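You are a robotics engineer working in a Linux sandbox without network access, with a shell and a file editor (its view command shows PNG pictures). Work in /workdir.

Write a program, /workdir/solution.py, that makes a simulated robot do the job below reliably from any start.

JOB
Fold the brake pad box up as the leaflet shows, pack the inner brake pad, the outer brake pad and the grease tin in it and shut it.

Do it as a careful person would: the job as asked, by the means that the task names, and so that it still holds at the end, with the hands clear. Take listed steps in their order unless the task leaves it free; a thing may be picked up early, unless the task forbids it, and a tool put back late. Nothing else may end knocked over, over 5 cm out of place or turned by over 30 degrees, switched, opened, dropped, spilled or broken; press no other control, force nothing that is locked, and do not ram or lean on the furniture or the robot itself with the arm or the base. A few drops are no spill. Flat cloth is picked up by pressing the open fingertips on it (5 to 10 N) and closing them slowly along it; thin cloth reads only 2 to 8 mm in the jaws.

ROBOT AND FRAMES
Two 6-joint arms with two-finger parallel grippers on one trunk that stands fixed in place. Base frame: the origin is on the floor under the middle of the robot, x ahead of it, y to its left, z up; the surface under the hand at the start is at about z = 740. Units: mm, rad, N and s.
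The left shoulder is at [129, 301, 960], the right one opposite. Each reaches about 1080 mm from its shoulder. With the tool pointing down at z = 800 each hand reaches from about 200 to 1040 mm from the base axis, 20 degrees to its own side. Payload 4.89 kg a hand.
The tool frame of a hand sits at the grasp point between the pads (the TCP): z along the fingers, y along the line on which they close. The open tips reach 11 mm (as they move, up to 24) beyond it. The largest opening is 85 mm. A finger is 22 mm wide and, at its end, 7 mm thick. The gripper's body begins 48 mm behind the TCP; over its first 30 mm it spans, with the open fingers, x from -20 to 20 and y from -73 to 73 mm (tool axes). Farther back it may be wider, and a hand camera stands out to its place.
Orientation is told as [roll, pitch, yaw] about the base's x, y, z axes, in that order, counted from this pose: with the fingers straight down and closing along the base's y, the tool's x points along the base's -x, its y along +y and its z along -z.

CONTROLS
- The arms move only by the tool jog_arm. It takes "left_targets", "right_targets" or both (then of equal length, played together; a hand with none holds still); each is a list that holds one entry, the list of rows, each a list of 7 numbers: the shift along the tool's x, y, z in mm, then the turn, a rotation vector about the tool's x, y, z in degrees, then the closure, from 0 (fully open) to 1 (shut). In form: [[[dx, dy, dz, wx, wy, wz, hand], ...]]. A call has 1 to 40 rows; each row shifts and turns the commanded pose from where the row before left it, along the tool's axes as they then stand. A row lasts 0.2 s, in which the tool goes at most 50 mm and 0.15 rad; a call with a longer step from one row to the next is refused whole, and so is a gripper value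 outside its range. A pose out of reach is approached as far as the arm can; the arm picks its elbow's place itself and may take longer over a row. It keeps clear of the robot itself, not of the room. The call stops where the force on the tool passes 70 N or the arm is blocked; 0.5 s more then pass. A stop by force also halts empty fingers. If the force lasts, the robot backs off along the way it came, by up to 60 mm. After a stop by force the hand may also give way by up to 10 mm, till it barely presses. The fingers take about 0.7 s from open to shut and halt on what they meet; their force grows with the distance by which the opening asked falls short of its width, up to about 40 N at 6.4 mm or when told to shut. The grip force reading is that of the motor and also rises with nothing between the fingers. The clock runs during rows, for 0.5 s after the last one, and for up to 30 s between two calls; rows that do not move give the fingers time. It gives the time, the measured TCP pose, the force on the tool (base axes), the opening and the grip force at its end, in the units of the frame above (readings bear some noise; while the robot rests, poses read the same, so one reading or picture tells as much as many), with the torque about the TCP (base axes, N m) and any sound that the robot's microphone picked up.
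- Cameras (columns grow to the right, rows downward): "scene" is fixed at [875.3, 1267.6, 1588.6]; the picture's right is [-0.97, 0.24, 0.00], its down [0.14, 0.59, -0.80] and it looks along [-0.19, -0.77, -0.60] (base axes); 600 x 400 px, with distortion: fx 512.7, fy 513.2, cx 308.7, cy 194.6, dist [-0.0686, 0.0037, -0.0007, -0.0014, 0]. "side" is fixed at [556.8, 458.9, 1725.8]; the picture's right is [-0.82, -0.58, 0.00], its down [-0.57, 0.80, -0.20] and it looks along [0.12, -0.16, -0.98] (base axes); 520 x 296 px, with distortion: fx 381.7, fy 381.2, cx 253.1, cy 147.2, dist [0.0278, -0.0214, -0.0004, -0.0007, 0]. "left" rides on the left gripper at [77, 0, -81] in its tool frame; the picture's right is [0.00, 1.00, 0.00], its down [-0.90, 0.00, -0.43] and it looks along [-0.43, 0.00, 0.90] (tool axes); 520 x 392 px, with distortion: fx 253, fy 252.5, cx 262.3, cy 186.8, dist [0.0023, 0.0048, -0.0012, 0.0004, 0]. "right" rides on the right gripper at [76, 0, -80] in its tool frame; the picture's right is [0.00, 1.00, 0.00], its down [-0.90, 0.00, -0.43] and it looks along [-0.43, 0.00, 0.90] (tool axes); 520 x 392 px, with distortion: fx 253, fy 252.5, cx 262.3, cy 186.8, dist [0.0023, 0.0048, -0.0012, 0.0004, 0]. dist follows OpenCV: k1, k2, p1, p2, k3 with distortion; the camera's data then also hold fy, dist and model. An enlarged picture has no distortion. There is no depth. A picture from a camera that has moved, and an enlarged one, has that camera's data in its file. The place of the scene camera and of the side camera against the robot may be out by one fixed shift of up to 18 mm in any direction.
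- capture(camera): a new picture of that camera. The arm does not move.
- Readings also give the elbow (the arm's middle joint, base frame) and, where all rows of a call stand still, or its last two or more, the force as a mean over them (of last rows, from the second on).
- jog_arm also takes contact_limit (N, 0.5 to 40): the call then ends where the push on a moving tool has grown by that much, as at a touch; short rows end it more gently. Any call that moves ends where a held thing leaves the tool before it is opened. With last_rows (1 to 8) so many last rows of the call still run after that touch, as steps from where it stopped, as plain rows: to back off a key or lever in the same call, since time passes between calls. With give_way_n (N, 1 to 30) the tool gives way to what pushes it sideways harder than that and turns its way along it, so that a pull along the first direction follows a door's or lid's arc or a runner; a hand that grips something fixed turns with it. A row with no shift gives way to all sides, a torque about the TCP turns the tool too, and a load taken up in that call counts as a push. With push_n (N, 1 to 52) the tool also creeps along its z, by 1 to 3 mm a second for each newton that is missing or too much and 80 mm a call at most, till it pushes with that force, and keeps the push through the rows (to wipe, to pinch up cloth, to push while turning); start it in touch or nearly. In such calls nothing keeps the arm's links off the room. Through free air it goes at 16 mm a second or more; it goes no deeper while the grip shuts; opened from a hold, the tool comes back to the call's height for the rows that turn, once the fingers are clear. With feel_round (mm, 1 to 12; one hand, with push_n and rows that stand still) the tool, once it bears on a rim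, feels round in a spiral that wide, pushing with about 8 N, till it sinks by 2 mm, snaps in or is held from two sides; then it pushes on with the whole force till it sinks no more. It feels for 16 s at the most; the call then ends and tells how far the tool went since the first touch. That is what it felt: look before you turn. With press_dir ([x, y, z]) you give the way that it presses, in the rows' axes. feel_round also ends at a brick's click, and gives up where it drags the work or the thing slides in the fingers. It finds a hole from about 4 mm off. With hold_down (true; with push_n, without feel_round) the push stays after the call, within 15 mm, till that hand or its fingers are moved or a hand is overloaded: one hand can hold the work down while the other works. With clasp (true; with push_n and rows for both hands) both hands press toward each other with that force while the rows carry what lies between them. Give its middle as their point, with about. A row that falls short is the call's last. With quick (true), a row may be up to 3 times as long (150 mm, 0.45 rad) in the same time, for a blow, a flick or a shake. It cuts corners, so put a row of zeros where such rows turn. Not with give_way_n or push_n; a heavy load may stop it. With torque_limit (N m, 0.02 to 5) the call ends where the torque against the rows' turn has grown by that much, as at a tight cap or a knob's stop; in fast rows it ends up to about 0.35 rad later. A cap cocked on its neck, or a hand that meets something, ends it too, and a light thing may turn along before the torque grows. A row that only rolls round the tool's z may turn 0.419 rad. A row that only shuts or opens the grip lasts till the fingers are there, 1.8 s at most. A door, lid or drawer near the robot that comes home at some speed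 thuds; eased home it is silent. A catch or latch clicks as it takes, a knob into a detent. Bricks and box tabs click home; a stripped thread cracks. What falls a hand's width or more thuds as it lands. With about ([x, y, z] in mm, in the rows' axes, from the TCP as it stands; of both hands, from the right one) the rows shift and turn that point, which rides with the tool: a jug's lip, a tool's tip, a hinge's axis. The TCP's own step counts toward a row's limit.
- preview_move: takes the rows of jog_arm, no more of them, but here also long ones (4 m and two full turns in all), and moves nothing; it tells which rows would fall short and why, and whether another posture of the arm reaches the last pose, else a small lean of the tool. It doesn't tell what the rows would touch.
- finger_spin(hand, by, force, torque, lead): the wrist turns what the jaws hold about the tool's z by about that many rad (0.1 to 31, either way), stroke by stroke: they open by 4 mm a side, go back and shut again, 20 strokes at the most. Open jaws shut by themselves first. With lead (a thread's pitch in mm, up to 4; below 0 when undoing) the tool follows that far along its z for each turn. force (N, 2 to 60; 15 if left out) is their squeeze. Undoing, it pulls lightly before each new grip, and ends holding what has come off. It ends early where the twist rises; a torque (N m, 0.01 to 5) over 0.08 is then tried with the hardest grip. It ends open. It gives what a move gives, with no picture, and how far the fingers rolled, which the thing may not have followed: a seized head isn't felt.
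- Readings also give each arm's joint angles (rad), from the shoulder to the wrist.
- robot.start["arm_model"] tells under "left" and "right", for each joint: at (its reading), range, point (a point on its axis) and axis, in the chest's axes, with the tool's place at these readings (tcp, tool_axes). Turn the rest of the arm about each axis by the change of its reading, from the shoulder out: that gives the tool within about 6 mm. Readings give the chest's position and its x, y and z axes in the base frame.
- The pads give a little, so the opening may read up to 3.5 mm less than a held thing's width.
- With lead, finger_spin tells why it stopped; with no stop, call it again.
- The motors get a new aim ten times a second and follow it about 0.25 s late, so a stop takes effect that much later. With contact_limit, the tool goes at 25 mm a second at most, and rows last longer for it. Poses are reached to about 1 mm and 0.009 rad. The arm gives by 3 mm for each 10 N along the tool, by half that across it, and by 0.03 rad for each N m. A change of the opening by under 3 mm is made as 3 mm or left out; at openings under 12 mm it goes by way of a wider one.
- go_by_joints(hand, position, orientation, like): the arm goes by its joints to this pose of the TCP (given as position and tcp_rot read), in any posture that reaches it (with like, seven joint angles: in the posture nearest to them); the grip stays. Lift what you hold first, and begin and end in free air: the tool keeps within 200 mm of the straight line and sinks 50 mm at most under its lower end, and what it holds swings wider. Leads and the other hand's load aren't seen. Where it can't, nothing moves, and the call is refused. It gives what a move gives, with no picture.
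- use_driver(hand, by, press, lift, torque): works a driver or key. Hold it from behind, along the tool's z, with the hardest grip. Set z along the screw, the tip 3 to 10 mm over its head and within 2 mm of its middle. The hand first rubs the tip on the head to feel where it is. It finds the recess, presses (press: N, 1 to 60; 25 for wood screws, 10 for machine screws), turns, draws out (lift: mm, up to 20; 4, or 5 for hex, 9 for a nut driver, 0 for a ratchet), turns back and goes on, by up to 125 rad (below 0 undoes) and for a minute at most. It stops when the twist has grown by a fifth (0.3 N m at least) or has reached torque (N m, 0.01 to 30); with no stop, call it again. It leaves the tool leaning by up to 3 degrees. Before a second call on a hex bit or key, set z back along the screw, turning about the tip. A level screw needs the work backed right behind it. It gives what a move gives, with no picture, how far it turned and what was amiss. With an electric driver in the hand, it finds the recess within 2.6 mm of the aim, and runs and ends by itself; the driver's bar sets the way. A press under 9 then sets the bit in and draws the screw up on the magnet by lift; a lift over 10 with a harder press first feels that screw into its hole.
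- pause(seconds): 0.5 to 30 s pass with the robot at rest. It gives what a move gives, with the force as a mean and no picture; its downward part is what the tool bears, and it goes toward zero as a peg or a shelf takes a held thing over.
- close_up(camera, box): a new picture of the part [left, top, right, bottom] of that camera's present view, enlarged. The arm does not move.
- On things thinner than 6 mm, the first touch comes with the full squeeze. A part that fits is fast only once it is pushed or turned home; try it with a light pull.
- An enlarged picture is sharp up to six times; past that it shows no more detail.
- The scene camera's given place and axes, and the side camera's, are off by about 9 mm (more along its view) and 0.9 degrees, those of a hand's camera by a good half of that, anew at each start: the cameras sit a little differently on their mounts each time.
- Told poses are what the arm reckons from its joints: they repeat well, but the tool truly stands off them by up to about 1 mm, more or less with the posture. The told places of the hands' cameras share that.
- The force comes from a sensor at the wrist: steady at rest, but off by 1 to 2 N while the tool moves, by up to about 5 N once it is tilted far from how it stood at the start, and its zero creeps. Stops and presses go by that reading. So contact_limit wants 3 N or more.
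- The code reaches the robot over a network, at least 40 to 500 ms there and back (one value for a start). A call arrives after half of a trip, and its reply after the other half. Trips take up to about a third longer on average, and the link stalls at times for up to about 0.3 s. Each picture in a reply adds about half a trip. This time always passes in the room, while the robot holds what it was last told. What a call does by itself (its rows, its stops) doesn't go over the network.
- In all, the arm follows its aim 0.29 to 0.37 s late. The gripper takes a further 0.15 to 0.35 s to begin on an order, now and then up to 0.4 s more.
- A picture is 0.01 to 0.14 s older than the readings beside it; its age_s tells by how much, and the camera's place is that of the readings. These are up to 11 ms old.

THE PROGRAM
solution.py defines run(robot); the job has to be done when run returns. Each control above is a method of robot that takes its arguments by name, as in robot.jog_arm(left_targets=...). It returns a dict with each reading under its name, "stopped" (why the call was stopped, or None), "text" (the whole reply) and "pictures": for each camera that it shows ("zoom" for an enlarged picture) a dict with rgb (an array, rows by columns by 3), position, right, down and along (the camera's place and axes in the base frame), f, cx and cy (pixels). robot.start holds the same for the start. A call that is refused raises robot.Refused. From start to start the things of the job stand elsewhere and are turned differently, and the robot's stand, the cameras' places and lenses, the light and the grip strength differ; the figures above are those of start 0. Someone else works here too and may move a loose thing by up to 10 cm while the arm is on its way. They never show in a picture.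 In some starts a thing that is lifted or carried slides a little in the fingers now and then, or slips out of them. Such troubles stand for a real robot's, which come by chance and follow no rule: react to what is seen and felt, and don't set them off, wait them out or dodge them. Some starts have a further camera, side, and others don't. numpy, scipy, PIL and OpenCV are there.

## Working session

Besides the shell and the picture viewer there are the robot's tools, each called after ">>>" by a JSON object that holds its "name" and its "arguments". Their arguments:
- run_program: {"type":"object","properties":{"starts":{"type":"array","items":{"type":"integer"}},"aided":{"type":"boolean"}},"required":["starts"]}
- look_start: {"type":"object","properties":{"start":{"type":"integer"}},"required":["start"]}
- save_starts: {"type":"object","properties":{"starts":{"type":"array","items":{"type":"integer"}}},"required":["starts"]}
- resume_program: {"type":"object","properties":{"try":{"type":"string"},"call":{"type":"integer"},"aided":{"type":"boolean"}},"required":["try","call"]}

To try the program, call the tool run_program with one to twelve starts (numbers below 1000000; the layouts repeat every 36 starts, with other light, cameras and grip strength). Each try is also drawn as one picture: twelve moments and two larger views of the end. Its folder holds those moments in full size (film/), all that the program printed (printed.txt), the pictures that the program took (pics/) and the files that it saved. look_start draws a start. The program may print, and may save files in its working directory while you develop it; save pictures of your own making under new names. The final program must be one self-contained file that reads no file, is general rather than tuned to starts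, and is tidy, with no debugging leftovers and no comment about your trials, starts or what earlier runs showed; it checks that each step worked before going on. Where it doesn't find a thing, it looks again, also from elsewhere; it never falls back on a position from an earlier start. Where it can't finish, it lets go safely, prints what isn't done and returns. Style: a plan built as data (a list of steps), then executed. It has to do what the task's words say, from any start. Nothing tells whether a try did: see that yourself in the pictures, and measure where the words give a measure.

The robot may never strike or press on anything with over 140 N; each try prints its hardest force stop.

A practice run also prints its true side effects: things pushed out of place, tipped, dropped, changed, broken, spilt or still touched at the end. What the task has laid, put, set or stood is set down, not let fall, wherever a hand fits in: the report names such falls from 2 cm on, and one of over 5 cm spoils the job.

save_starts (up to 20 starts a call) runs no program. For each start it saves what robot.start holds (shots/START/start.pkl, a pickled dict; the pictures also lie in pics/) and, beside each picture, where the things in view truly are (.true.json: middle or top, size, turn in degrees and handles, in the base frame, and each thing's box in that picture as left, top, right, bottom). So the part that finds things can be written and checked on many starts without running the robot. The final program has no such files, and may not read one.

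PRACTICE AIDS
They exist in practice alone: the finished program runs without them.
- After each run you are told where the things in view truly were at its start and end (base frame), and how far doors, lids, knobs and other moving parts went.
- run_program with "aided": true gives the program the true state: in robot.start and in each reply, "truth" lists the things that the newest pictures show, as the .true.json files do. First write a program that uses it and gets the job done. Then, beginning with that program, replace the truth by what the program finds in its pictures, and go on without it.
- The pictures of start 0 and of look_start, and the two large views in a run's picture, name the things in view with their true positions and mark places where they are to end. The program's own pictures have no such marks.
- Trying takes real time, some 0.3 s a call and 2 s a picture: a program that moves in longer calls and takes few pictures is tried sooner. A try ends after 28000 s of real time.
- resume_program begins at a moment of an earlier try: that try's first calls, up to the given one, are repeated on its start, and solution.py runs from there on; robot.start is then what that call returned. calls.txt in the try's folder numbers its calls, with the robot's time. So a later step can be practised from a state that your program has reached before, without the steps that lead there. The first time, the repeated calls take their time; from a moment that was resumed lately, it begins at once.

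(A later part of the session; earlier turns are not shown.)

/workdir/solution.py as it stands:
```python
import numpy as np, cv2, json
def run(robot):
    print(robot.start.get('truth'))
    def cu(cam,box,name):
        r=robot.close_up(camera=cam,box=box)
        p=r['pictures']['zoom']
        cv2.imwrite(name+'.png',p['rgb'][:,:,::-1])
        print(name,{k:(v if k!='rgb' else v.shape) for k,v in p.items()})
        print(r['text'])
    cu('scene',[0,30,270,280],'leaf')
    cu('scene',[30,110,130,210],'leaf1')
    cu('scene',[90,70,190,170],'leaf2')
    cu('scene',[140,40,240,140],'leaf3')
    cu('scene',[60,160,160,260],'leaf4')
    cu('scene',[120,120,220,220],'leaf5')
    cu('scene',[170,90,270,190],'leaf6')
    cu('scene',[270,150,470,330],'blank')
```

View /workdir/tmp/top0.png

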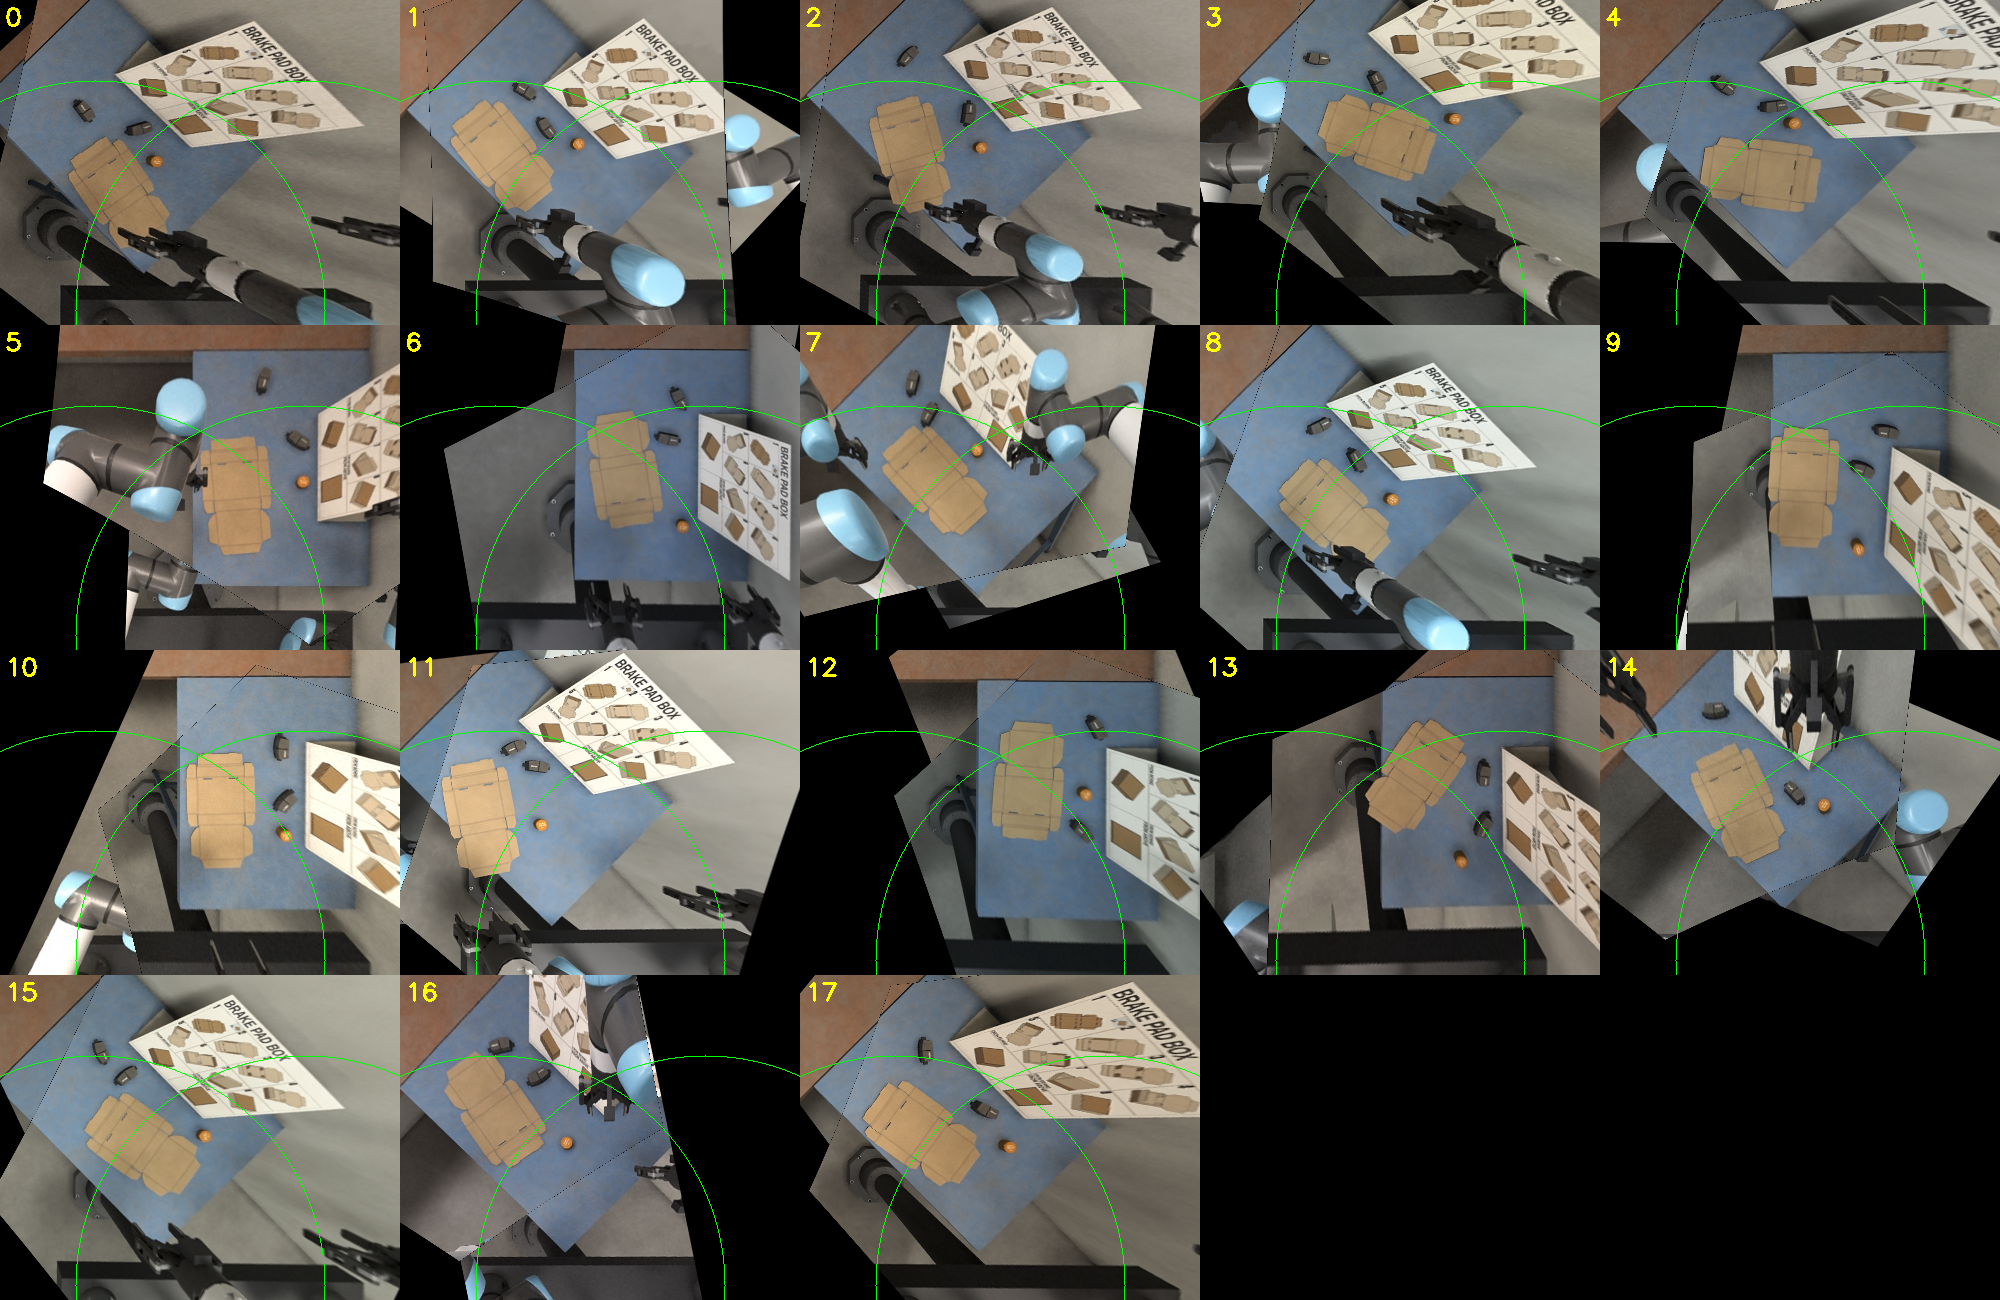

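View /workdir/tmp/top1.png

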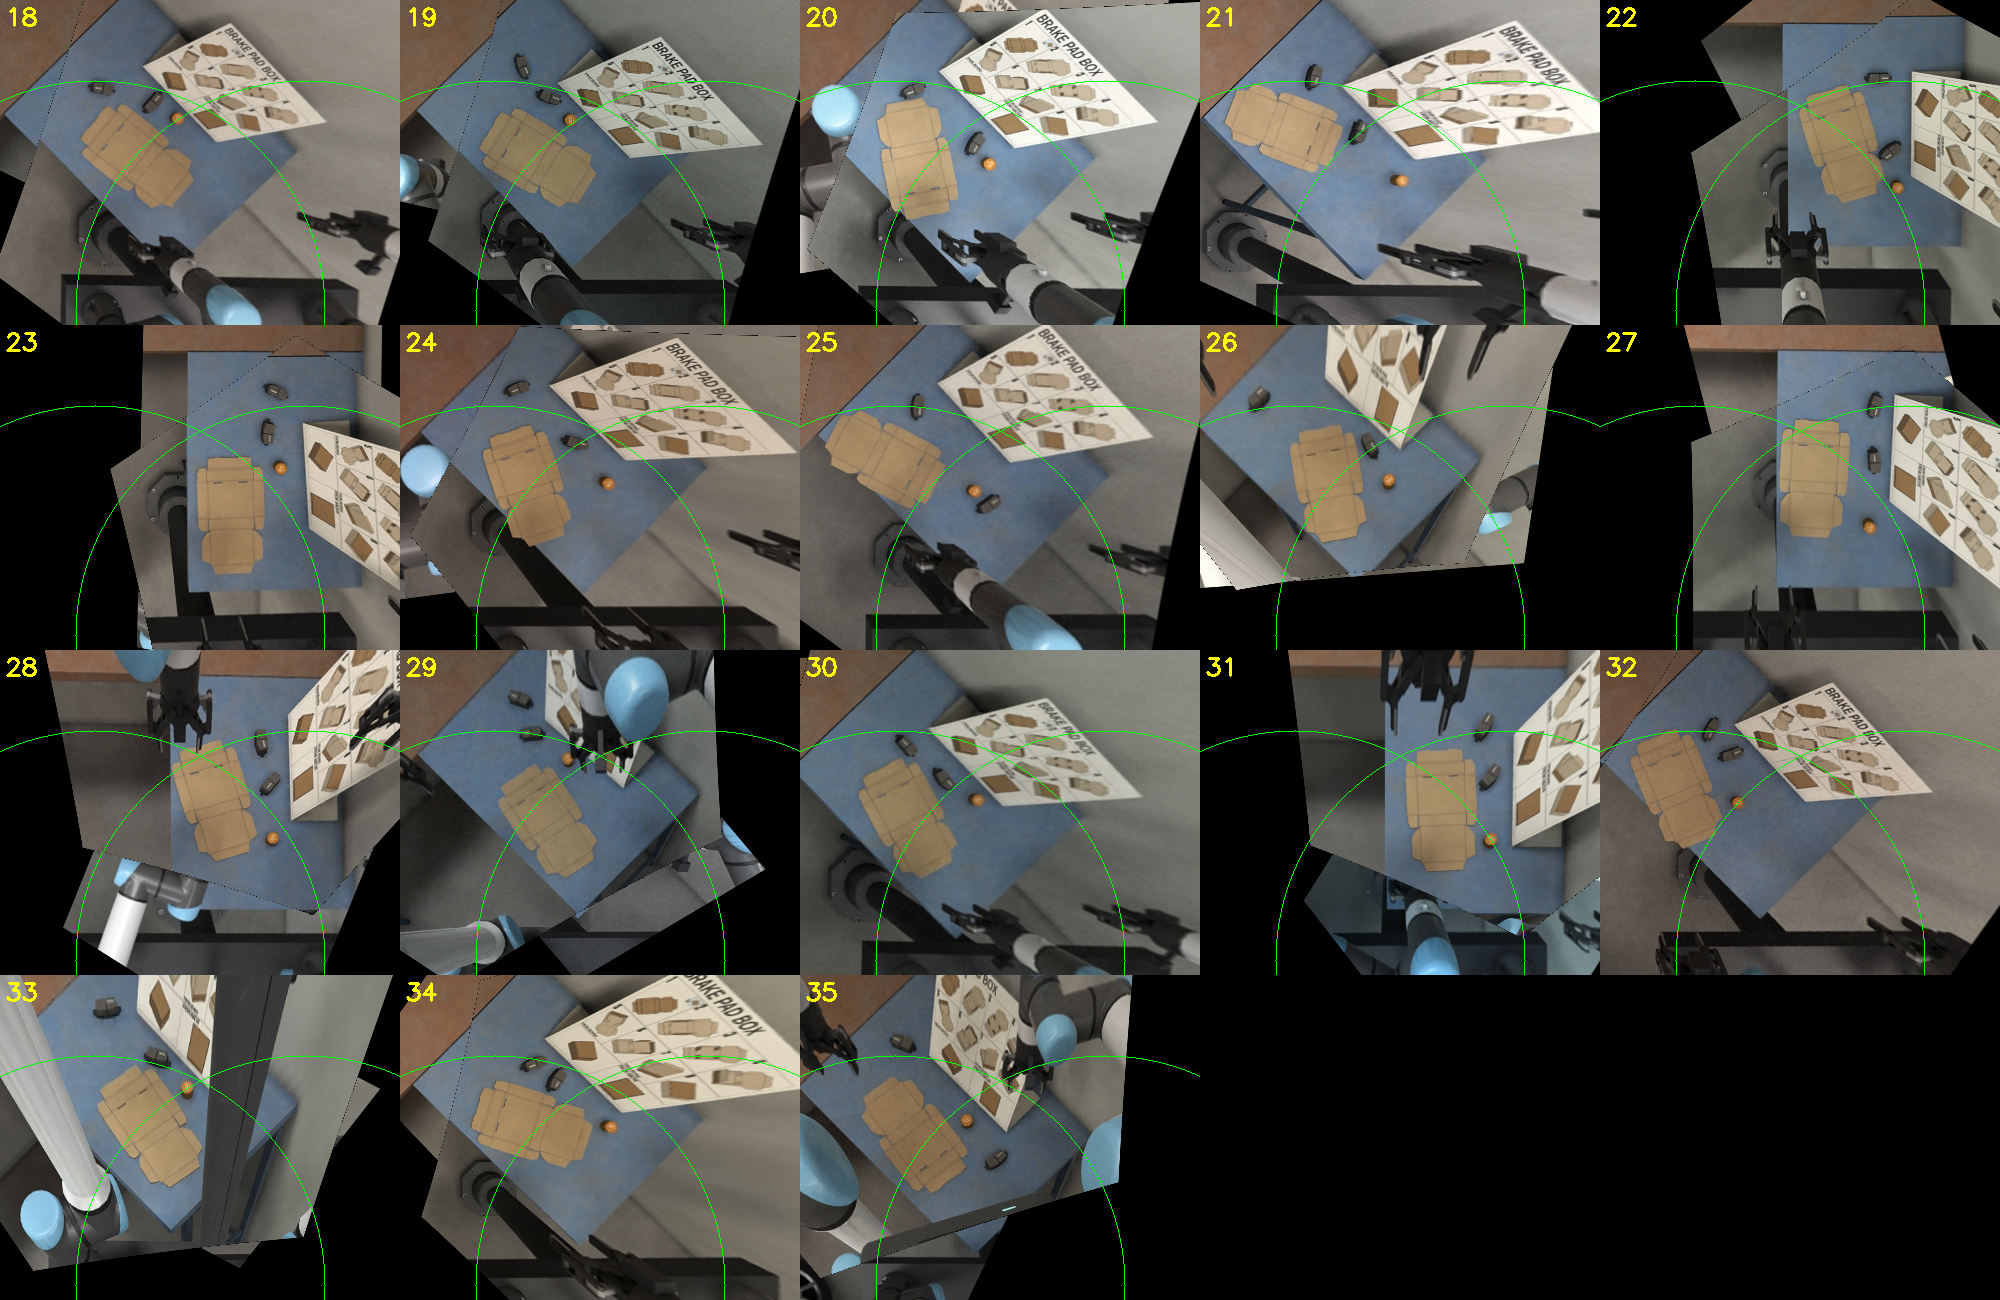

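```bash
cd /workdir; mkdir -p dev
cat > dev/lib.py <<'E'
import numpy as np, cv2, json, pickle
from scipy.spatial.transform import Rotation as Rot
R0=np.diag([-1.,1,-1])
def A(*a): return np.array(a,float)
def unit(v): v=np.asarray(v,float); return v/np.linalg.norm(v)
def rot(axis,deg): return Rot.from_rotvec(unit(axis)*np.radians(deg)).as_matrix()
X,Y,Z=np.eye(3)
def frame(z,y):
    z=unit(z); y=unit(np.asarray(y,float)-z*np.dot(y,z)); return np.column_stack([np.cross(y,z),y,z])
class Bot:
    def __init__(s,robot):
        s.r=robot; s.last=robot.start; s.cmd={}; s.grip={}; s.truth={}; s.n=0
        s.take(robot.start)
        for h in ('left','right'):
            s.cmd[h]=s.pose(h); s.grip[h]=float(np.clip(1-s.last[h+'_grip_width']/85.2,0,1))
    def take(s,r):
        if 'left_position' in r: s.last=r
        for t in r.get('truth') or []: s.truth[t['name'].replace('brake pad box ','')]=t
        return r
    def pose(s,h):
        return np.array(s.last[h+'_position'],float), Rot.from_euler('xyz',s.last[h+'_tcp_rot']).as_matrix()@R0
    def force(s,h): return np.array(s.last[h+'_contact_force'],float)
    def rows(s,h,pts):
        p,R=s.cmd[h]; out=[]
        for q,Q,g in pts:
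            out.append([*map(float,R.T@(q-p)),*map(float,np.degrees(Rot.from_matrix(R.T@Q).as_rotvec())),float(g)]); p,R=q,Q
        return out
    def line(s,h,way,step=40,turn=7.5):
        p,R=s.cmd[h]; g0=s.grip[h]; out=[]
        for w in way:
            q=p if w[0] is None else np.asarray(w[0],float); Q=R if w[1] is None else w[1]
            g=w[2] if len(w)>2 and w[2] is not None else g0
            st=w[3] if len(w)>3 else step
            rv=Rot.from_matrix(Q@R.T).as_rotvec()
            n=int(max(1,np.ceil(np.linalg.norm(q-p)/st-1e-6),np.ceil(np.degrees(np.linalg.norm(rv))/turn-1e-6)))
            for i in range(1,n+1): out.append((p+(q-p)*i/n,Rot.from_rotvec(rv*i/n).as_matrix()@R,g))
            p,R,g0=q,Q,g
        return out
    def play(s,paths,**kw):
        n=max(len(v) for v in paths.values())
        paths={h:v+[v[-1]]*(n-len(v)) for h,v in paths.items()}
        for i in range(0,n,40):
            part={h:v[i:i+40] for h,v in paths.items()}
            r=s.take(s.r.jog_arm(**{h+'_targets':[s.rows(h,v)] for h,v in part.items()},**kw)); s.n+=1
            for h,v in part.items():
                s.cmd[h]=v[-1][:2]; s.grip[h]=v[-1][2]
                if r['stopped'] or 'push_n' in kw: s.cmd[h]=s.pose(h)
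            if r['stopped']: print('  stopped:',r['stopped']); break
        return r
    def go(s,h,*way,step=40,turn=7.5,**kw):
        return s.play({h:s.line(h,way,step,turn)},**kw)
    def both(s,lw,rw,step=40,turn=7.5,**kw):
        return s.play({'left':s.line('left',lw,step,turn),'right':s.line('right',rw,step,turn)},**kw)
    def show(s,tag,hs=('left','right')):
        o=f"{tag} t={s.last['t']:.1f}"
        for h in hs:
            p,R=s.pose(h); o+=f" | {h[0]} p={np.round(p,1).tolist()} e={np.round(p-s.cmd[h][0],1).tolist()} F={s.last[h+'_contact_force']} w={s.last[h+'_grip_width']}"
        print(o)
    def snap(s,cam,name=None,box=None):
        r=s.take(s.r.capture(camera=cam) if box is None else s.r.close_up(camera=cam,box=[int(b) for b in box]))
        p=r['pictures'][cam if box is None else 'zoom']
        if name:
            cv2.imwrite(name+'.png',p['rgb'][:,:,::-1]); pickle.dump(p,open(name+'.pkl','wb'))
        return p
    def angles(s):
        return {k:t['now'] for k,t in s.truth.items() if 'now' in t}
def project(p,P):
    d=np.asarray(P,float)-p['position']; z=d@p['along']; x=d@p['right']/z; y=d@p['down']/z
    if 'dist' in p:
        k1,k2,p1,p2,k3=p['dist']; r2=x*x+y*y; f=1+k1*r2+k2*r2*r2+k3*r2**3
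        x,y=x*f+2*p1*x*y+p2*(r2+2*x*x), y*f+p1*(r2+2*y*y)+2*p2*x*y
    return np.stack([p['f']*x+p['cx'],p.get('fy',p['f'])*y+p['cy']],-1)
E
cat > dev/mk.sh <<'E'
#!/bin/bash
cd /workdir; cat dev/lib.py dev/$1.py > solution.py
E
chmod +x dev/mk.sh
cat > dev/e1.py <<'E'
def run(robot):
    b=Bot(robot)
    box=b.truth['brake pad box']; c=np.array(box['centre']); Rb=rot(Z,box['yaw'])
    Rl=rot(Y,25.5)@R0
    print(Rl@A(-.43,0,.9))
    def over(h,pt,hgt):
        cam=pt+Z*hgt
        b.go(h,(cam-Rl@A(77,0,-81),Rl,0))
    b.go('left',(A(500,350,1000),None))
    over('right',c+Rb@A(0,60,0),380); b.show('over'); print(b.last['text'])
    print(list(b.last.get('pictures',{})))
    b.snap('right','top')
    for i,(x,y) in enumerate([(-70,-110),(70,-110),(-70,90),(70,90),(-70,230),(70,230)]):
        over('right',c+Rb@A(x,y,0),250)
        b.snap('right',f'z{i}',[262-120,187-90,262+120,187+90])
    for n in ['outer brake pad','grease tin']:
        over('right',np.array(b.truth[n]['centre']),300)
        b.snap('right',n.split()[0],[262-70,187-52,262+70,187+52])
    b.go('right',(A(700,-200,950),R0))
    p=b.snap('right','r')
    u=project(p,b.truth['inner brake pad']['centre'])
    b.snap('right','inner',[u[0]-60,u[1]-45,u[0]+60,u[1]+45])
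    # fingers seen by the other hand
    b.both([(A(600,60,900),frame(-Y,X))],[(A(600,-100,920),frame(-Z,X))])
    b.show('fing')
    for g in (0,.5,.8,1):
        b.go('right',(None,None,g)); b.show('g',['right'])
        p=b.snap('left',f'fl{g}')
E
dev/mk.sh e1
```

```text
(no output)
```

>>> {"name": "run_program", "arguments": {"starts": [10], "aided": true}}

```text
start 10: the program ran to its end; ended at 31 s after 31 calls; force stops 0; side effects: none; picture: runs/004_start10/film.png
truly, at the start (base frame, mm): brake pad box middle [724.0, -54.0, 741.0], turned 91.0 degrees; inner brake pad middle [916.0, -284.0, 749.0], turned -2.0 degrees; brake pad box inside top [722.0, -54.0, 743.0], turned 91.0 degrees; outer brake pad middle [705.0, -301.0, 749.0], turned -43.0 degrees; grease tin middle [577.0, -296.0, 749.0], turned 173.0 degrees; brake pad box right lid wing middle [532.0, 45.0, 741.0], turned to 0.0 degrees (shut 90.0, open 0.0); brake pad box right back ear middle [626.0, 56.0, 741.0], turned to 0.0 degrees (shut 90.0, open 0.0); brake pad box lid middle [537.0, -59.0, 741.0], turned to 0.0 degrees (shut 90.0, open 0.0); brake pad box back wall middle [628.0, -56.0, 741.0], turned to -0.0 degrees (shut 90.0, open 0.0); brake pad box right side middle [721.0, 59.0, 741.0], turned to 0.0 degrees (shut 90.0, open 0.0); brake pad box lid flap middle [451.0, -61.0, 741.0], turned to 0.0 degrees (shut 90.0, open 0.0); brake pad box left lid wing middle [537.0, -162.0, 741.0], turned to 0.0 degrees (shut 90.0, open 0.0); brake pad box right front ear middle [819.0, 61.0, 741.0], turned to -0.0 degrees (shut 90.0, open 0.0); brake pad box left back ear middle [631.0, -169.0, 741.0], turned to 0.0 degrees (shut 90.0, open 0.0); brake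 pad box front wall middle [819.0, -52.0, 741.0], turned to -0.0 degrees (shut 90.0, open 0.0); brake pad box left side middle [726.0, -167.0, 741.0], turned to 0.0 degrees (shut 90.0, open 0.0)
truly, at the end (base frame, mm): brake pad box middle [724.0, -54.0, 741.0], turned 91.0 degrees; inner brake pad middle [916.0, -284.0, 749.0], turned -2.0 degrees; brake pad box inside top [722.0, -54.0, 743.0], turned 91.0 degrees; outer brake pad middle [705.0, -301.0, 749.0], turned -43.0 degrees; grease tin middle [577.0, -296.0, 749.0], turned 173.0 degrees; brake pad box right back ear middle [626.0, 56.0, 741.0], turned to 0.0 degrees (shut 90.0, open 0.0); brake pad box right lid wing middle [532.0, 45.0, 741.0], turned to 0.0 degrees (shut 90.0, open 0.0); brake pad box right side middle [721.0, 59.0, 741.0], turned to 0.0 degrees (shut 90.0, open 0.0); brake pad box back wall middle [628.0, -56.0, 741.0], turned to -0.0 degrees (shut 90.0, open 0.0); brake pad box lid middle [537.0, -59.0, 741.0], turned to 0.0 degrees (shut 90.0, open 0.0); brake pad box lid flap middle [451.0, -61.0, 741.0], turned to 0.0 degrees (shut 90.0, open 0.0); brake pad box left lid wing middle [537.0, -162.0, 741.0], turned to 0.0 degrees (shut 90.0, open 0.0); brake pad box right front ear middle [819.0, 61.0, 741.0], turned to -0.0 degrees (shut 90.0, open 0.0); brake pad box left back ear middle [631.0, -169.0, 741.0], turned to 0.0 degrees (shut 90.0, open 0.0); brake pad box front wall middle [819.0, -52.0, 741.0], turned to -0.0 degrees (shut 90.0, open 0.0); brake pad box left side middle [726.0, -167.0, 741.0], turned to 0.0 degrees (shut 90.0, open 0.0)
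truly, parts that move: brake pad box right lid wing turns from 90 (shut) to 0 (open) degrees: 0 at the start, 0 to 0 on the way, 0 at the end; brake pad box right back ear turns from 90 (shut) to 0 (open) degrees: 0 at the start, 0 to 0 on the way, 0 at the end; brake pad box lid turns from 90 (shut) to 0 (open) degrees: 0 at the start, 0 to 0 on the way, 0 at the end; brake pad box back wall turns from 90 (shut) to 0 (open) degrees: -0 at the start, -0 to -0 on the way, -0 at the end; brake pad box right side turns from 90 (shut) to 0 (open) degrees: 0 at the start, 0 to 0 on the way, 0 at the end; brake pad box lid flap turns from 90 (shut) to 0 (open) degrees: 0 at the start, 0 to 0 on the way, 0 at the end; brake pad box left lid wing turns from 90 (shut) to 0 (open) degrees: 0 at the start, 0 to 0 on the way, 0 at the end; brake pad box right front ear turns from 90 (shut) to 0 (open) degrees: -0 at the start, -0 to -0 on the way, -0 at the end
[ 6.51685143e-04  0.00000000e+00 -9.97446528e-01]
over t=5.0 | l p=[499.3, 350.0, 1000.1] e=[-0.7, 0.0, 0.1] F=[-0.1, 0.1, 0.2] w=85.2 | r p=[698.5, -54.5, 1014.6] e=[-0.1, 0.5, -0.1] F=[1.3, -0.6, -2.1] w=85.2
t: 5.0
left_position: [499.3, 350.0, 1000.1]
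left_tcp_rot: [0.0, 0.0, 0.0]
left_contact_force: [-0.1, 0.1, 0.2]
left_ft_torque: [0.0, -0.02, -0.01]
left_grip_width: 85.2
left_grasp_force: 0.1
left_joint angles: [-0.147, -0.098, 0.0, 2.037, 1.939, 1.571, -0.148]
left_elbow: [20.2, 407.1, 1383.1]
right_position: [698.5, -54.5, 1014.6]
right_tcp_rot: [-0.002, 0.441, 0.002]
right_contact_force: [1.3, -0.6, -2.1]
right_ft_torque: [0.05, 0.27, -0.03]
right_grip_width: 85.2
right_grasp_force: 0.1
right_joint angles: [0.295, 0.916, 0.0, 0.511, 1.002, 1.449, 0.267]
right_elbow: [381.0, -315.0, 1219.0]
right joints allow a turn about the tool's z of: [2.793, -3.316]
chest position: [0.2, 0.1, 959.9]
chest axes: [[1.0, 0.0001, -0.0001], [-0.0001, 1.0, -0.0001], [0.0001, 0.0001, 1.0]]
[]
fing t=25.4 | l p=[596.7, 66.2, 902.8] e=[-3.3, 6.2, 2.8] F=[-2.1, 0.8, -1.9] w=85.2 | r p=[491.8, -187.5, 997.2] e=[-108.2, -87.5, 77.2] F=[-0.4, 0.3, -1.4] w=85.2
g t=26.3 | r p=[491.8, -187.4, 997.3] e=[-108.2, -87.4, 77.3] F=[-0.5, 0.5, -0.8] w=85.2
g t=27.9 | r p=[491.8, -187.4, 997.3] e=[-108.2, -87.4, 77.3] F=[-0.3, 0.1, -1.1] w=42.0
g t=29.7 | r p=[491.8, -187.4, 997.3] e=[-108.2, -87.4, 77.3] F=[-0.2, 0.3, -1.0] w=17.2
g t=31.1 | r p=[491.8, -187.4, 997.3] e=[-108.2, -87.4, 77.3] F=[-0.2, 0.3, -1.0] w=0.0
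```

```bash
cd /workdir; cat > tmp/rect.py <<'E'
import sys; sys.path.insert(0,'dev')
from lib import *
c=A(724,-54,743); Rb=rot(Z,91.4)
xs=np.arange(-150,150,1/3); ys=np.arange(305,-185,-1/3)
XX,YY=np.meshgrid(xs,ys); P=c+XX[...,None]*Rb[:,0]+YY[...,None]*Rb[:,1]
out=np.zeros(XX.shape+(3,),'u1'); best=np.full(XX.shape,1e9)
for i in range(6):
    p=pickle.load(open(f'runs/004_start10/z{i}.pkl','rb')); u=project(p,P).astype('f4')
    im=cv2.remap(p['rgb'][:,:,::-1].copy(),u[...,0],u[...,1],cv2.INTER_CUBIC)
    h,w=p['rgb'].shape[:2]
    d=np.maximum(abs(u[...,0]/w-.5),abs(u[...,1]/h-.5)); m=(d<best)&(d<.5); out[m]=im[m]; best[m]=d[m]
print(p['rgb'].shape,p['f'])
cv2.imwrite('tmp/a.png',np.rot90(out))
I=[cv2.imread(f'runs/004_start10/{n}.png') for n in ['outer','grease','inner','top']]
cv2.imwrite('tmp/b.png',np.hstack([cv2.resize(i,(480,360)) for i in I]))
E
python3 tmp/rect.py
```

```text
(392, 520, 3) 548.6
```

View /workdir/tmp/a.png

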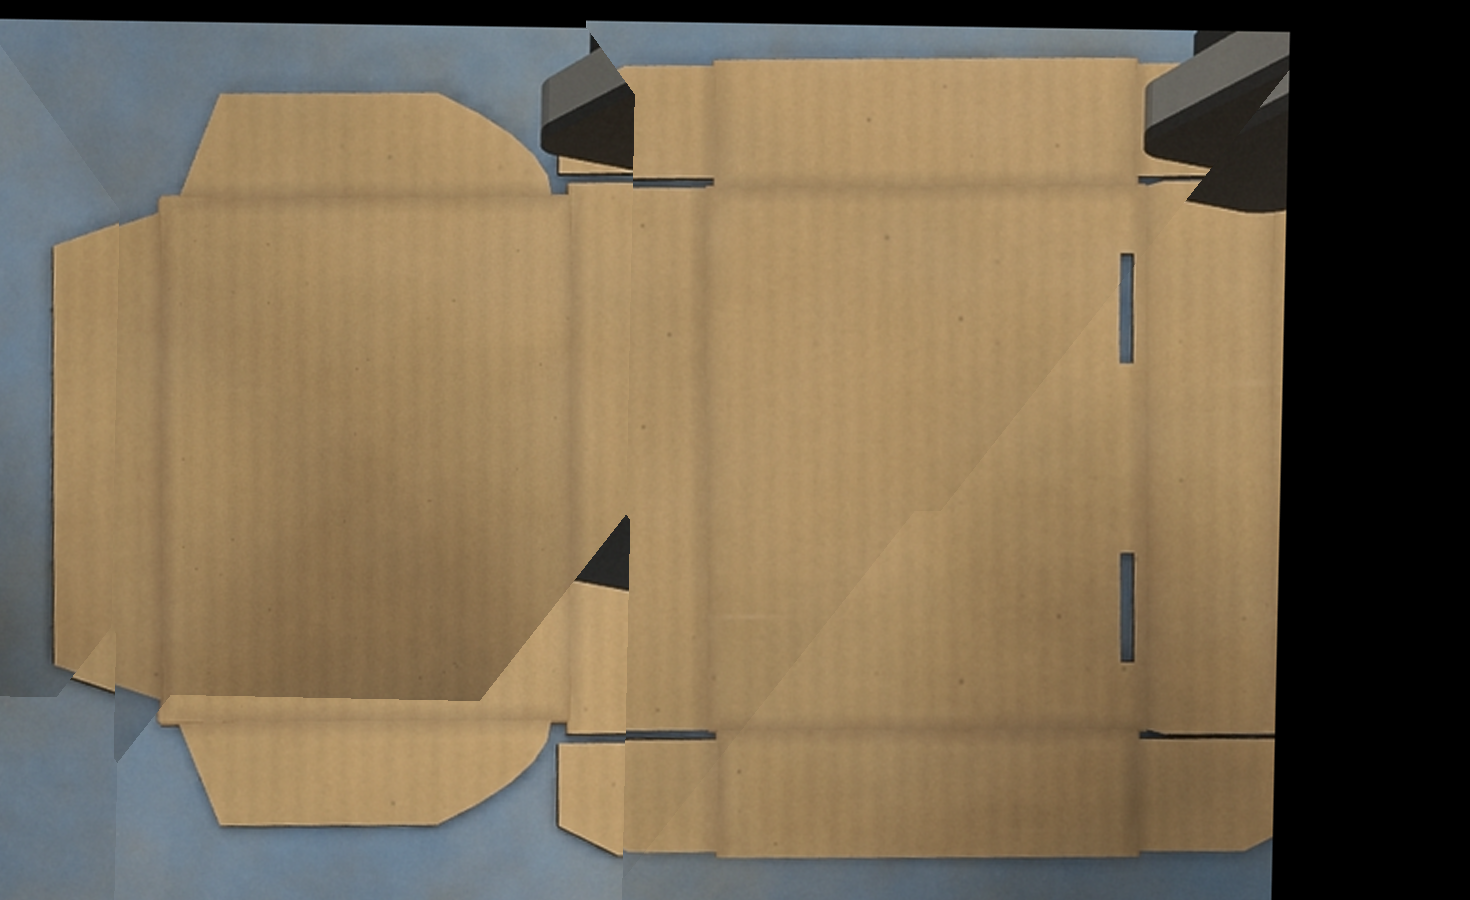

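View /workdir/tmp/b.png

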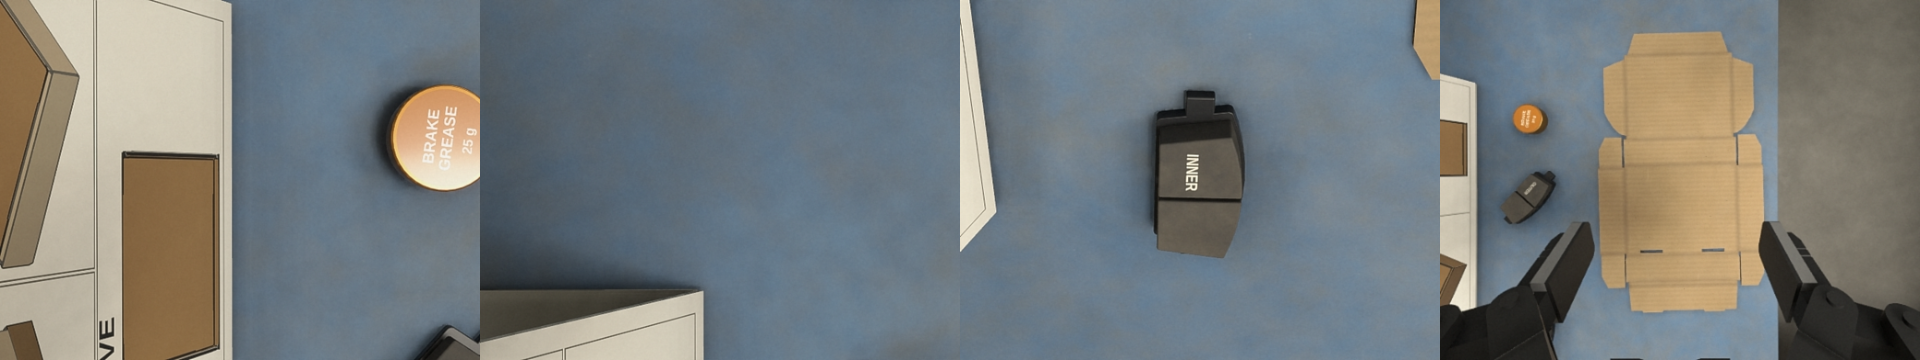

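```bash
cd /workdir; python3 -c "
import cv2,numpy as np
I=[cv2.imread(f'runs/004_start10/{n}.png') for n in ['fl0','fl0.8','fl1']]
cv2.imwrite('tmp/b.png',np.hstack(I))
"; cat runs/004_start10/calls.txt | cut -c1-200 | head -12
```

```text
1 2.1 s jog_arm
2 5.0 s jog_arm
3 5.1 s capture
4 6.7 s jog_arm
5 6.8 s close_up
6 7.7 s jog_arm
7 7.8 s close_up
8 10.1 s jog_arm
9 10.1 s close_up
10 11.7 s jog_arm
11 11.7 s close_up
12 13.4 s jog_arm
```

View /workdir/tmp/b.png

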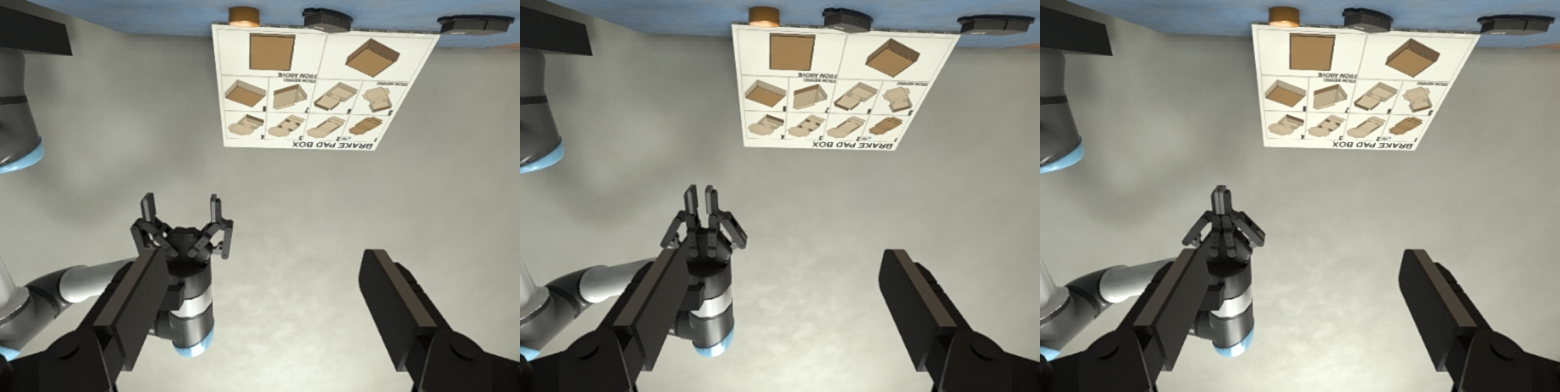

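```bash
cd /workdir; python3 - <<'E'
s=open('dev/lib.py').read()
s=s.replace("if r['stopped'] or 'push_n' in kw: s.cmd[h]=s.pose(h)","""err=np.linalg.norm(s.pose(h)[0]-s.cmd[h][0])
                if err>12 and not r['stopped']: print('  short',h,round(err,1),r['text'][:300])
                if r['stopped'] or 'push_n' in kw or err>12: s.cmd[h]=s.pose(h)""")
s+='''
def reach(w): return 11+np.sqrt(57.5**2-(37-(85.2-w)/2)**2)-44
def G(w): return float(np.clip(1-w/85.2,0,1))
def ang(b,*names,cams=('side','scene')):
    b.truth={}
    for c in cams: b.snap(c)
    a=b.angles(); t=b.truth.get('brake pad box',{})
    print('   ',{k:v for k,v in a.items() if abs(v)>0.5 or k in names},t.get('centre'),t.get('yaw'),t.get('tilt'))
'''
open('dev/lib.py','w').write(s)
E
cat > dev/e2.py <<'E'
def run(robot):
    b=Bot(robot)
    c=A(724,-54,740); Rb=rot(Z,91.4)
    W=lambda x,y,z: c+Rb@A(x,y,z)
    # silhouettes
    b.both([(A(600,160,900),frame(A(0,-1,-.4757),X),0)],[(A(600,-100,900),frame(-Z,X))])
    for g in (0,.5,1):
        b.go('right',(None,None,g)); b.show('g',['right'])
        p=b.snap('left'); u=project(p,b.pose('right')[0]+Z*50)
        b.snap('left',f'fl{g}',[u[0]-110,u[1]-83,u[0]+110,u[1]+83]); pickle.dump(b.pose('right'),open(f'fl{g}_pose.pkl','wb'))
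    b.go('right',(None,R0,1)); p=b.snap('left'); u=project(p,b.pose('right')[0]+Z*70)
    b.snap('left',f'fs',[u[0]-140,u[1]-105,u[0]+140,u[1]+105]); pickle.dump(b.pose('right'),open(f'fs_pose.pkl','wb'))
    b.go('left',(A(600,250,950),R0,1))
    Rr=rot(X,20)@R0
    b.go('right',(W(-60,0,60)-Rr[:,2]*24,Rr,1),(W(-60,0,12)-Rr[:,2]*24,Rr,1)); b.show('above',['right'])
    r=b.go('right',(W(-60,0,-5)-Rr[:,2]*24,Rr,1),contact_limit=5,step=1); b.show('touch',['right']); print(r['text'][:400])
    for i in range(2):
        b.go('right',(None,None,1)); b.show('still',['right'])
    for i in range(3):
        b.go('right',(b.cmd['right'][0]-Z*1.5,None,1)); b.show('down',['right'])
    b.go('right',(None,None,1)); b.show('still',['right'])
    b.take(robot.pause(seconds=3)); b.show('pause',['right'])
    b.go('left',(W(134.5+8+6,0,60+24),R0,1),(W(134.5+14,0,24+8),R0,1)); b.show('left above')
    b.go('left',(W(134.5+14,0,24-6),R0,1),contact_limit=4,step=1); b.show('left touch')
E
dev/mk.sh e2
```

```text
(no output)
```

>>> {"name": "run_program", "arguments": {"starts": [10], "aided": true}}

```text
start 10: the program ran to its end; ended at 35 s after 25 calls; force stops 0; side effects: pad box is still touched; picture: runs/005_start10/film.png
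truly, at the start (base frame, mm): brake pad box middle [724.0, -54.0, 741.0], turned 91.0 degrees; inner brake pad middle [916.0, -284.0, 749.0], turned -2.0 degrees; brake pad box inside top [722.0, -54.0, 743.0], turned 91.0 degrees; outer brake pad middle [705.0, -301.0, 749.0], turned -43.0 degrees; grease tin middle [577.0, -296.0, 749.0], turned 173.0 degrees; brake pad box right lid wing middle [532.0, 45.0, 741.0], turned to 0.0 degrees (shut 90.0, open 0.0); brake pad box right back ear middle [626.0, 56.0, 741.0], turned to 0.0 degrees (shut 90.0, open 0.0); brake pad box lid middle [537.0, -59.0, 741.0], turned to 0.0 degrees (shut 90.0, open 0.0); brake pad box back wall middle [628.0, -56.0, 741.0], turned to -0.0 degrees (shut 90.0, open 0.0); brake pad box right side middle [721.0, 59.0, 741.0], turned to 0.0 degrees (shut 90.0, open 0.0); brake pad box lid flap middle [451.0, -61.0, 741.0], turned to 0.0 degrees (shut 90.0, open 0.0); brake pad box left lid wing middle [537.0, -162.0, 741.0], turned to 0.0 degrees (shut 90.0, open 0.0); brake pad box right front ear middle [819.0, 61.0, 741.0], turned to -0.0 degrees (shut 90.0, open 0.0); brake pad box left back ear middle [631.0, -169.0, 741.0], turned to 0.0 degrees (shut 90.0, open 0.0); brake pad box front wall middle [819.0, -52.0, 741.0], turned to -0.0 degrees (shut 90.0, open 0.0); brake pad box left side middle [726.0, -167.0, 741.0], turned to 0.0 degrees (shut 90.0, open 0.0)
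truly, at the end (base frame, mm): brake pad box middle [724.0, -54.0, 741.0], turned 91.0 degrees; inner brake pad middle [916.0, -284.0, 749.0], turned -2.0 degrees; brake pad box inside top [722.0, -54.0, 743.0], turned 91.0 degrees; outer brake pad middle [705.0, -301.0, 749.0], turned -43.0 degrees; grease tin middle [577.0, -296.0, 749.0], turned 173.0 degrees; brake pad box right side middle [721.0, 59.0, 742.0], turned to 0.0 degrees (shut 90.0, open 0.0); brake pad box left side middle [726.0, -167.0, 742.0], turned to 0.0 degrees (shut 90.0, open 0.0); brake pad box right back ear middle [626.0, 56.0, 742.0], turned to 0.0 degrees (shut 90.0, open 0.0); brake pad box right front ear middle [819.0, 61.0, 742.0], turned to -0.0 degrees (shut 90.0, open 0.0); brake pad box left back ear middle [631.0, -169.0, 742.0], turned to 0.0 degrees (shut 90.0, open 0.0); brake pad box left front ear middle [824.0, -165.0, 742.0], turned to 0.0 degrees (shut 90.0, open 0.0); brake pad box front wall middle [819.0, -52.0, 742.0], turned to 0.0 degrees (shut 90.0, open 0.0); brake pad box back wall middle [628.0, -56.0, 742.0], turned to 0.0 degrees (shut 90.0, open 0.0); brake pad box wall top middle [844.0, -51.0, 742.0], turned to -0.0 degrees (shut 90.0, open 0.0); brake pad box inner wall middle [869.0, -51.0, 742.0], turned to -0.0 degrees (shut 90.0, open 0.0); brake pad box left lid wing middle [537.0, -162.0, 742.0], turned to 0.0 degrees (shut 90.0, open 0.0)
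truly, parts that move: brake pad box right lid wing turns from 90 (shut) to 0 (open) degrees: 0 at the start, 0 to 0 on the way, 0 at the end; brake pad box right back ear turns from 90 (shut) to 0 (open) degrees: 0 at the start, 0 to 0 on the way, 0 at the end; brake pad box lid turns from 90 (shut) to 0 (open) degrees: 0 at the start, 0 to 0 on the way, -0 at the end; brake pad box back wall turns from 90 (shut) to 0 (open) degrees: -0 at the start, -0 to -0 on the way, 0 at the end; brake pad box right side turns from 90 (shut) to 0 (open) degrees: 0 at the start, 0 to 0 on the way, 0 at the end; brake pad box lid flap turns from 90 (shut) to 0 (open) degrees: 0 at the start, 0 to 0 on the way, 0 at the end; brake pad box left lid wing turns from 90 (shut) to 0 (open) degrees: 0 at the start, 0 to 0 on the way, 0 at the end; brake pad box right front ear turns from 90 (shut) to 0 (open) degrees: -0 at the start, -0 to -0 on the way, -0 at the end
g t=4.7 | r p=[599.7, -99.9, 899.9] e=[-0.3, 0.1, -0.1] F=[0.3, 0.7, -1.0] w=85.2
g t=6.3 | r p=[599.7, -99.9, 899.9] e=[-0.3, 0.1, -0.1] F=[0.3, 0.6, -1.0] w=42.0
g t=8.4 | r p=[599.7, -99.9, 899.9] e=[-0.3, 0.1, -0.1] F=[0.1, 0.6, -1.1] w=0.0
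above t=17.4 | r p=[725.4, -121.6, 774.9] e=[-0.1, 0.6, 0.3] F=[-1.2, 0.3, -0.1] w=0.0
  stopped: stopped in row 14 (right hand): the force on the tool changed by as much as was asked; the commanded pose now lies on the row's line, as far along as the tool got
touch t=20.8 | r p=[725.6, -121.8, 765.8] e=[0.0, 0.0, 0.0] F=[-0.1, 0.0, 1.6] w=0.0
t: 20.8
left_position: [600.2, 250.6, 950.4]
left_tcp_rot: [0.0, 0.004, 0.002]
left_contact_force: [-0.1, 0.7, -0.1]
left_ft_torque: [-0.12, -0.02, -0.01]
left_grip_width: 0.0
left_grasp_force: 35.8
left_joint angles: [0.065, 0.244, 0.0, 1.803, 2.044, 1.571, 0.066]
left_elbow: [161.9, 405.9, 1372.0]
right_position: [725.6, -121.8, 765.8]
right_tcp_rot: [0.351, 0.003, 0.002]
right_contact_force: [-
still t=21.8 | r p=[725.6, -121.8, 765.8] e=[0.0, 0.0, 0.0] F=[-0.2, 0.1, 1.0] w=0.0
still t=22.7 | r p=[725.6, -121.8, 765.8] e=[0.0, 0.0, 0.0] F=[-0.3, 0.0, 1.3] w=0.0
down t=23.6 | r p=[725.6, -121.8, 765.5] e=[0.0, 0.0, 1.2] F=[-1.1, 0.3, 4.2] w=0.0
down t=24.5 | r p=[725.6, -121.8, 765.3] e=[0.0, 0.0, 2.5] F=[-1.5, -0.3, 6.2] w=0.0
down t=25.4 | r p=[725.6, -121.8, 765.0] e=[0.0, 0.0, 3.7] F=[-2.4, 0.0, 8.9] w=0.0
still t=26.3 | r p=[725.6, -121.8, 765.0] e=[0.0, 0.0, 3.7] F=[-2.1, -0.3, 8.7] w=0.0
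pause t=29.9 | r p=[725.6, -121.8, 765.0] e=[0.0, 0.0, 3.7] F=[-2.2, -0.1, 8.3] w=0.0
left above t=32.2 | l p=[720.2, 95.4, 772.1] e=[-0.2, 0.9, 0.1] F=[-0.2, 0.1, 0.1] w=0.0 | r p=[725.6, -121.8, 765.0] e=[0.0, 0.0, 3.7] F=[-1.0, -1.9, 9.1] w=0.0
  stopped: stopped in row 13 (left hand): the force on the tool changed by as much as was asked; the commanded pose now lies on the row's line, as far along as the tool got
left touch t=35.3 | l p=[720.3, 95.0, 763.7] e=[0.0, 0.0, 0.0] F=[0.0, 0.6, 0.4] w=0.0 | r p=[725.7, -121.6, 765.5] e=[0.1, 0.2, 4.2] F=[-0.2, 0.1, 2.3] w=0.0
```

```bash
cd /workdir; cat > tmp/sil.py <<'E'
import sys; sys.path.insert(0,'dev')
from lib import *
outs=[]
for n,ax in [('fl0',1),('fl0.5',1),('fl1',1),('fs',0)]:
    p=pickle.load(open(f'runs/005_start10/{n}.pkl','rb')); q,R=pickle.load(open(f'runs/005_start10/{n}_pose.pkl','rb'))
    S=2.5
    lo,hi=(-80,80) if ax==1 else (-60,130)
    xs=np.arange(lo,hi,1/S); zs=np.arange(-200,40,1/S)
    XX,ZZ=np.meshgrid(xs,zs); P=q+XX[...,None]*R[:,ax]+ZZ[...,None]*R[:,2]
    u=project(p,P).astype('f4'); im=cv2.remap(p['rgb'][:,:,::-1].copy(),u[...,0],u[...,1],cv2.INTER_CUBIC)
    im=(255*(im/255.)**.6).astype('u1')
    for x in range(lo,hi,20):
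        cv2.line(im,(int((x-lo)*S),0),(int((x-lo)*S),999),(0,255,0) if x else (0,0,255),1); cv2.putText(im,str(x),(int((x-lo)*S)+2,590),0,.4,(0,0,255))
    for z in range(-200,40,20):
        cv2.line(im,(0,int((z+200)*S)),(999,int((z+200)*S)),(0,255,0) if z else (0,0,255),1); cv2.putText(im,str(z),(2,int((z+200)*S)-2),0,.4,(0,0,255))
    outs.append(im)
cv2.imwrite('tmp/a.png',np.hstack(outs))
E
python3 tmp/sil.py; tail -5 runs/005_start10/calls.txt
```

```text
21 25.4 s jog_arm
22 26.3 s jog_arm
23 29.9 s pause
24 32.2 s jog_arm
25 35.3 s jog_arm
```

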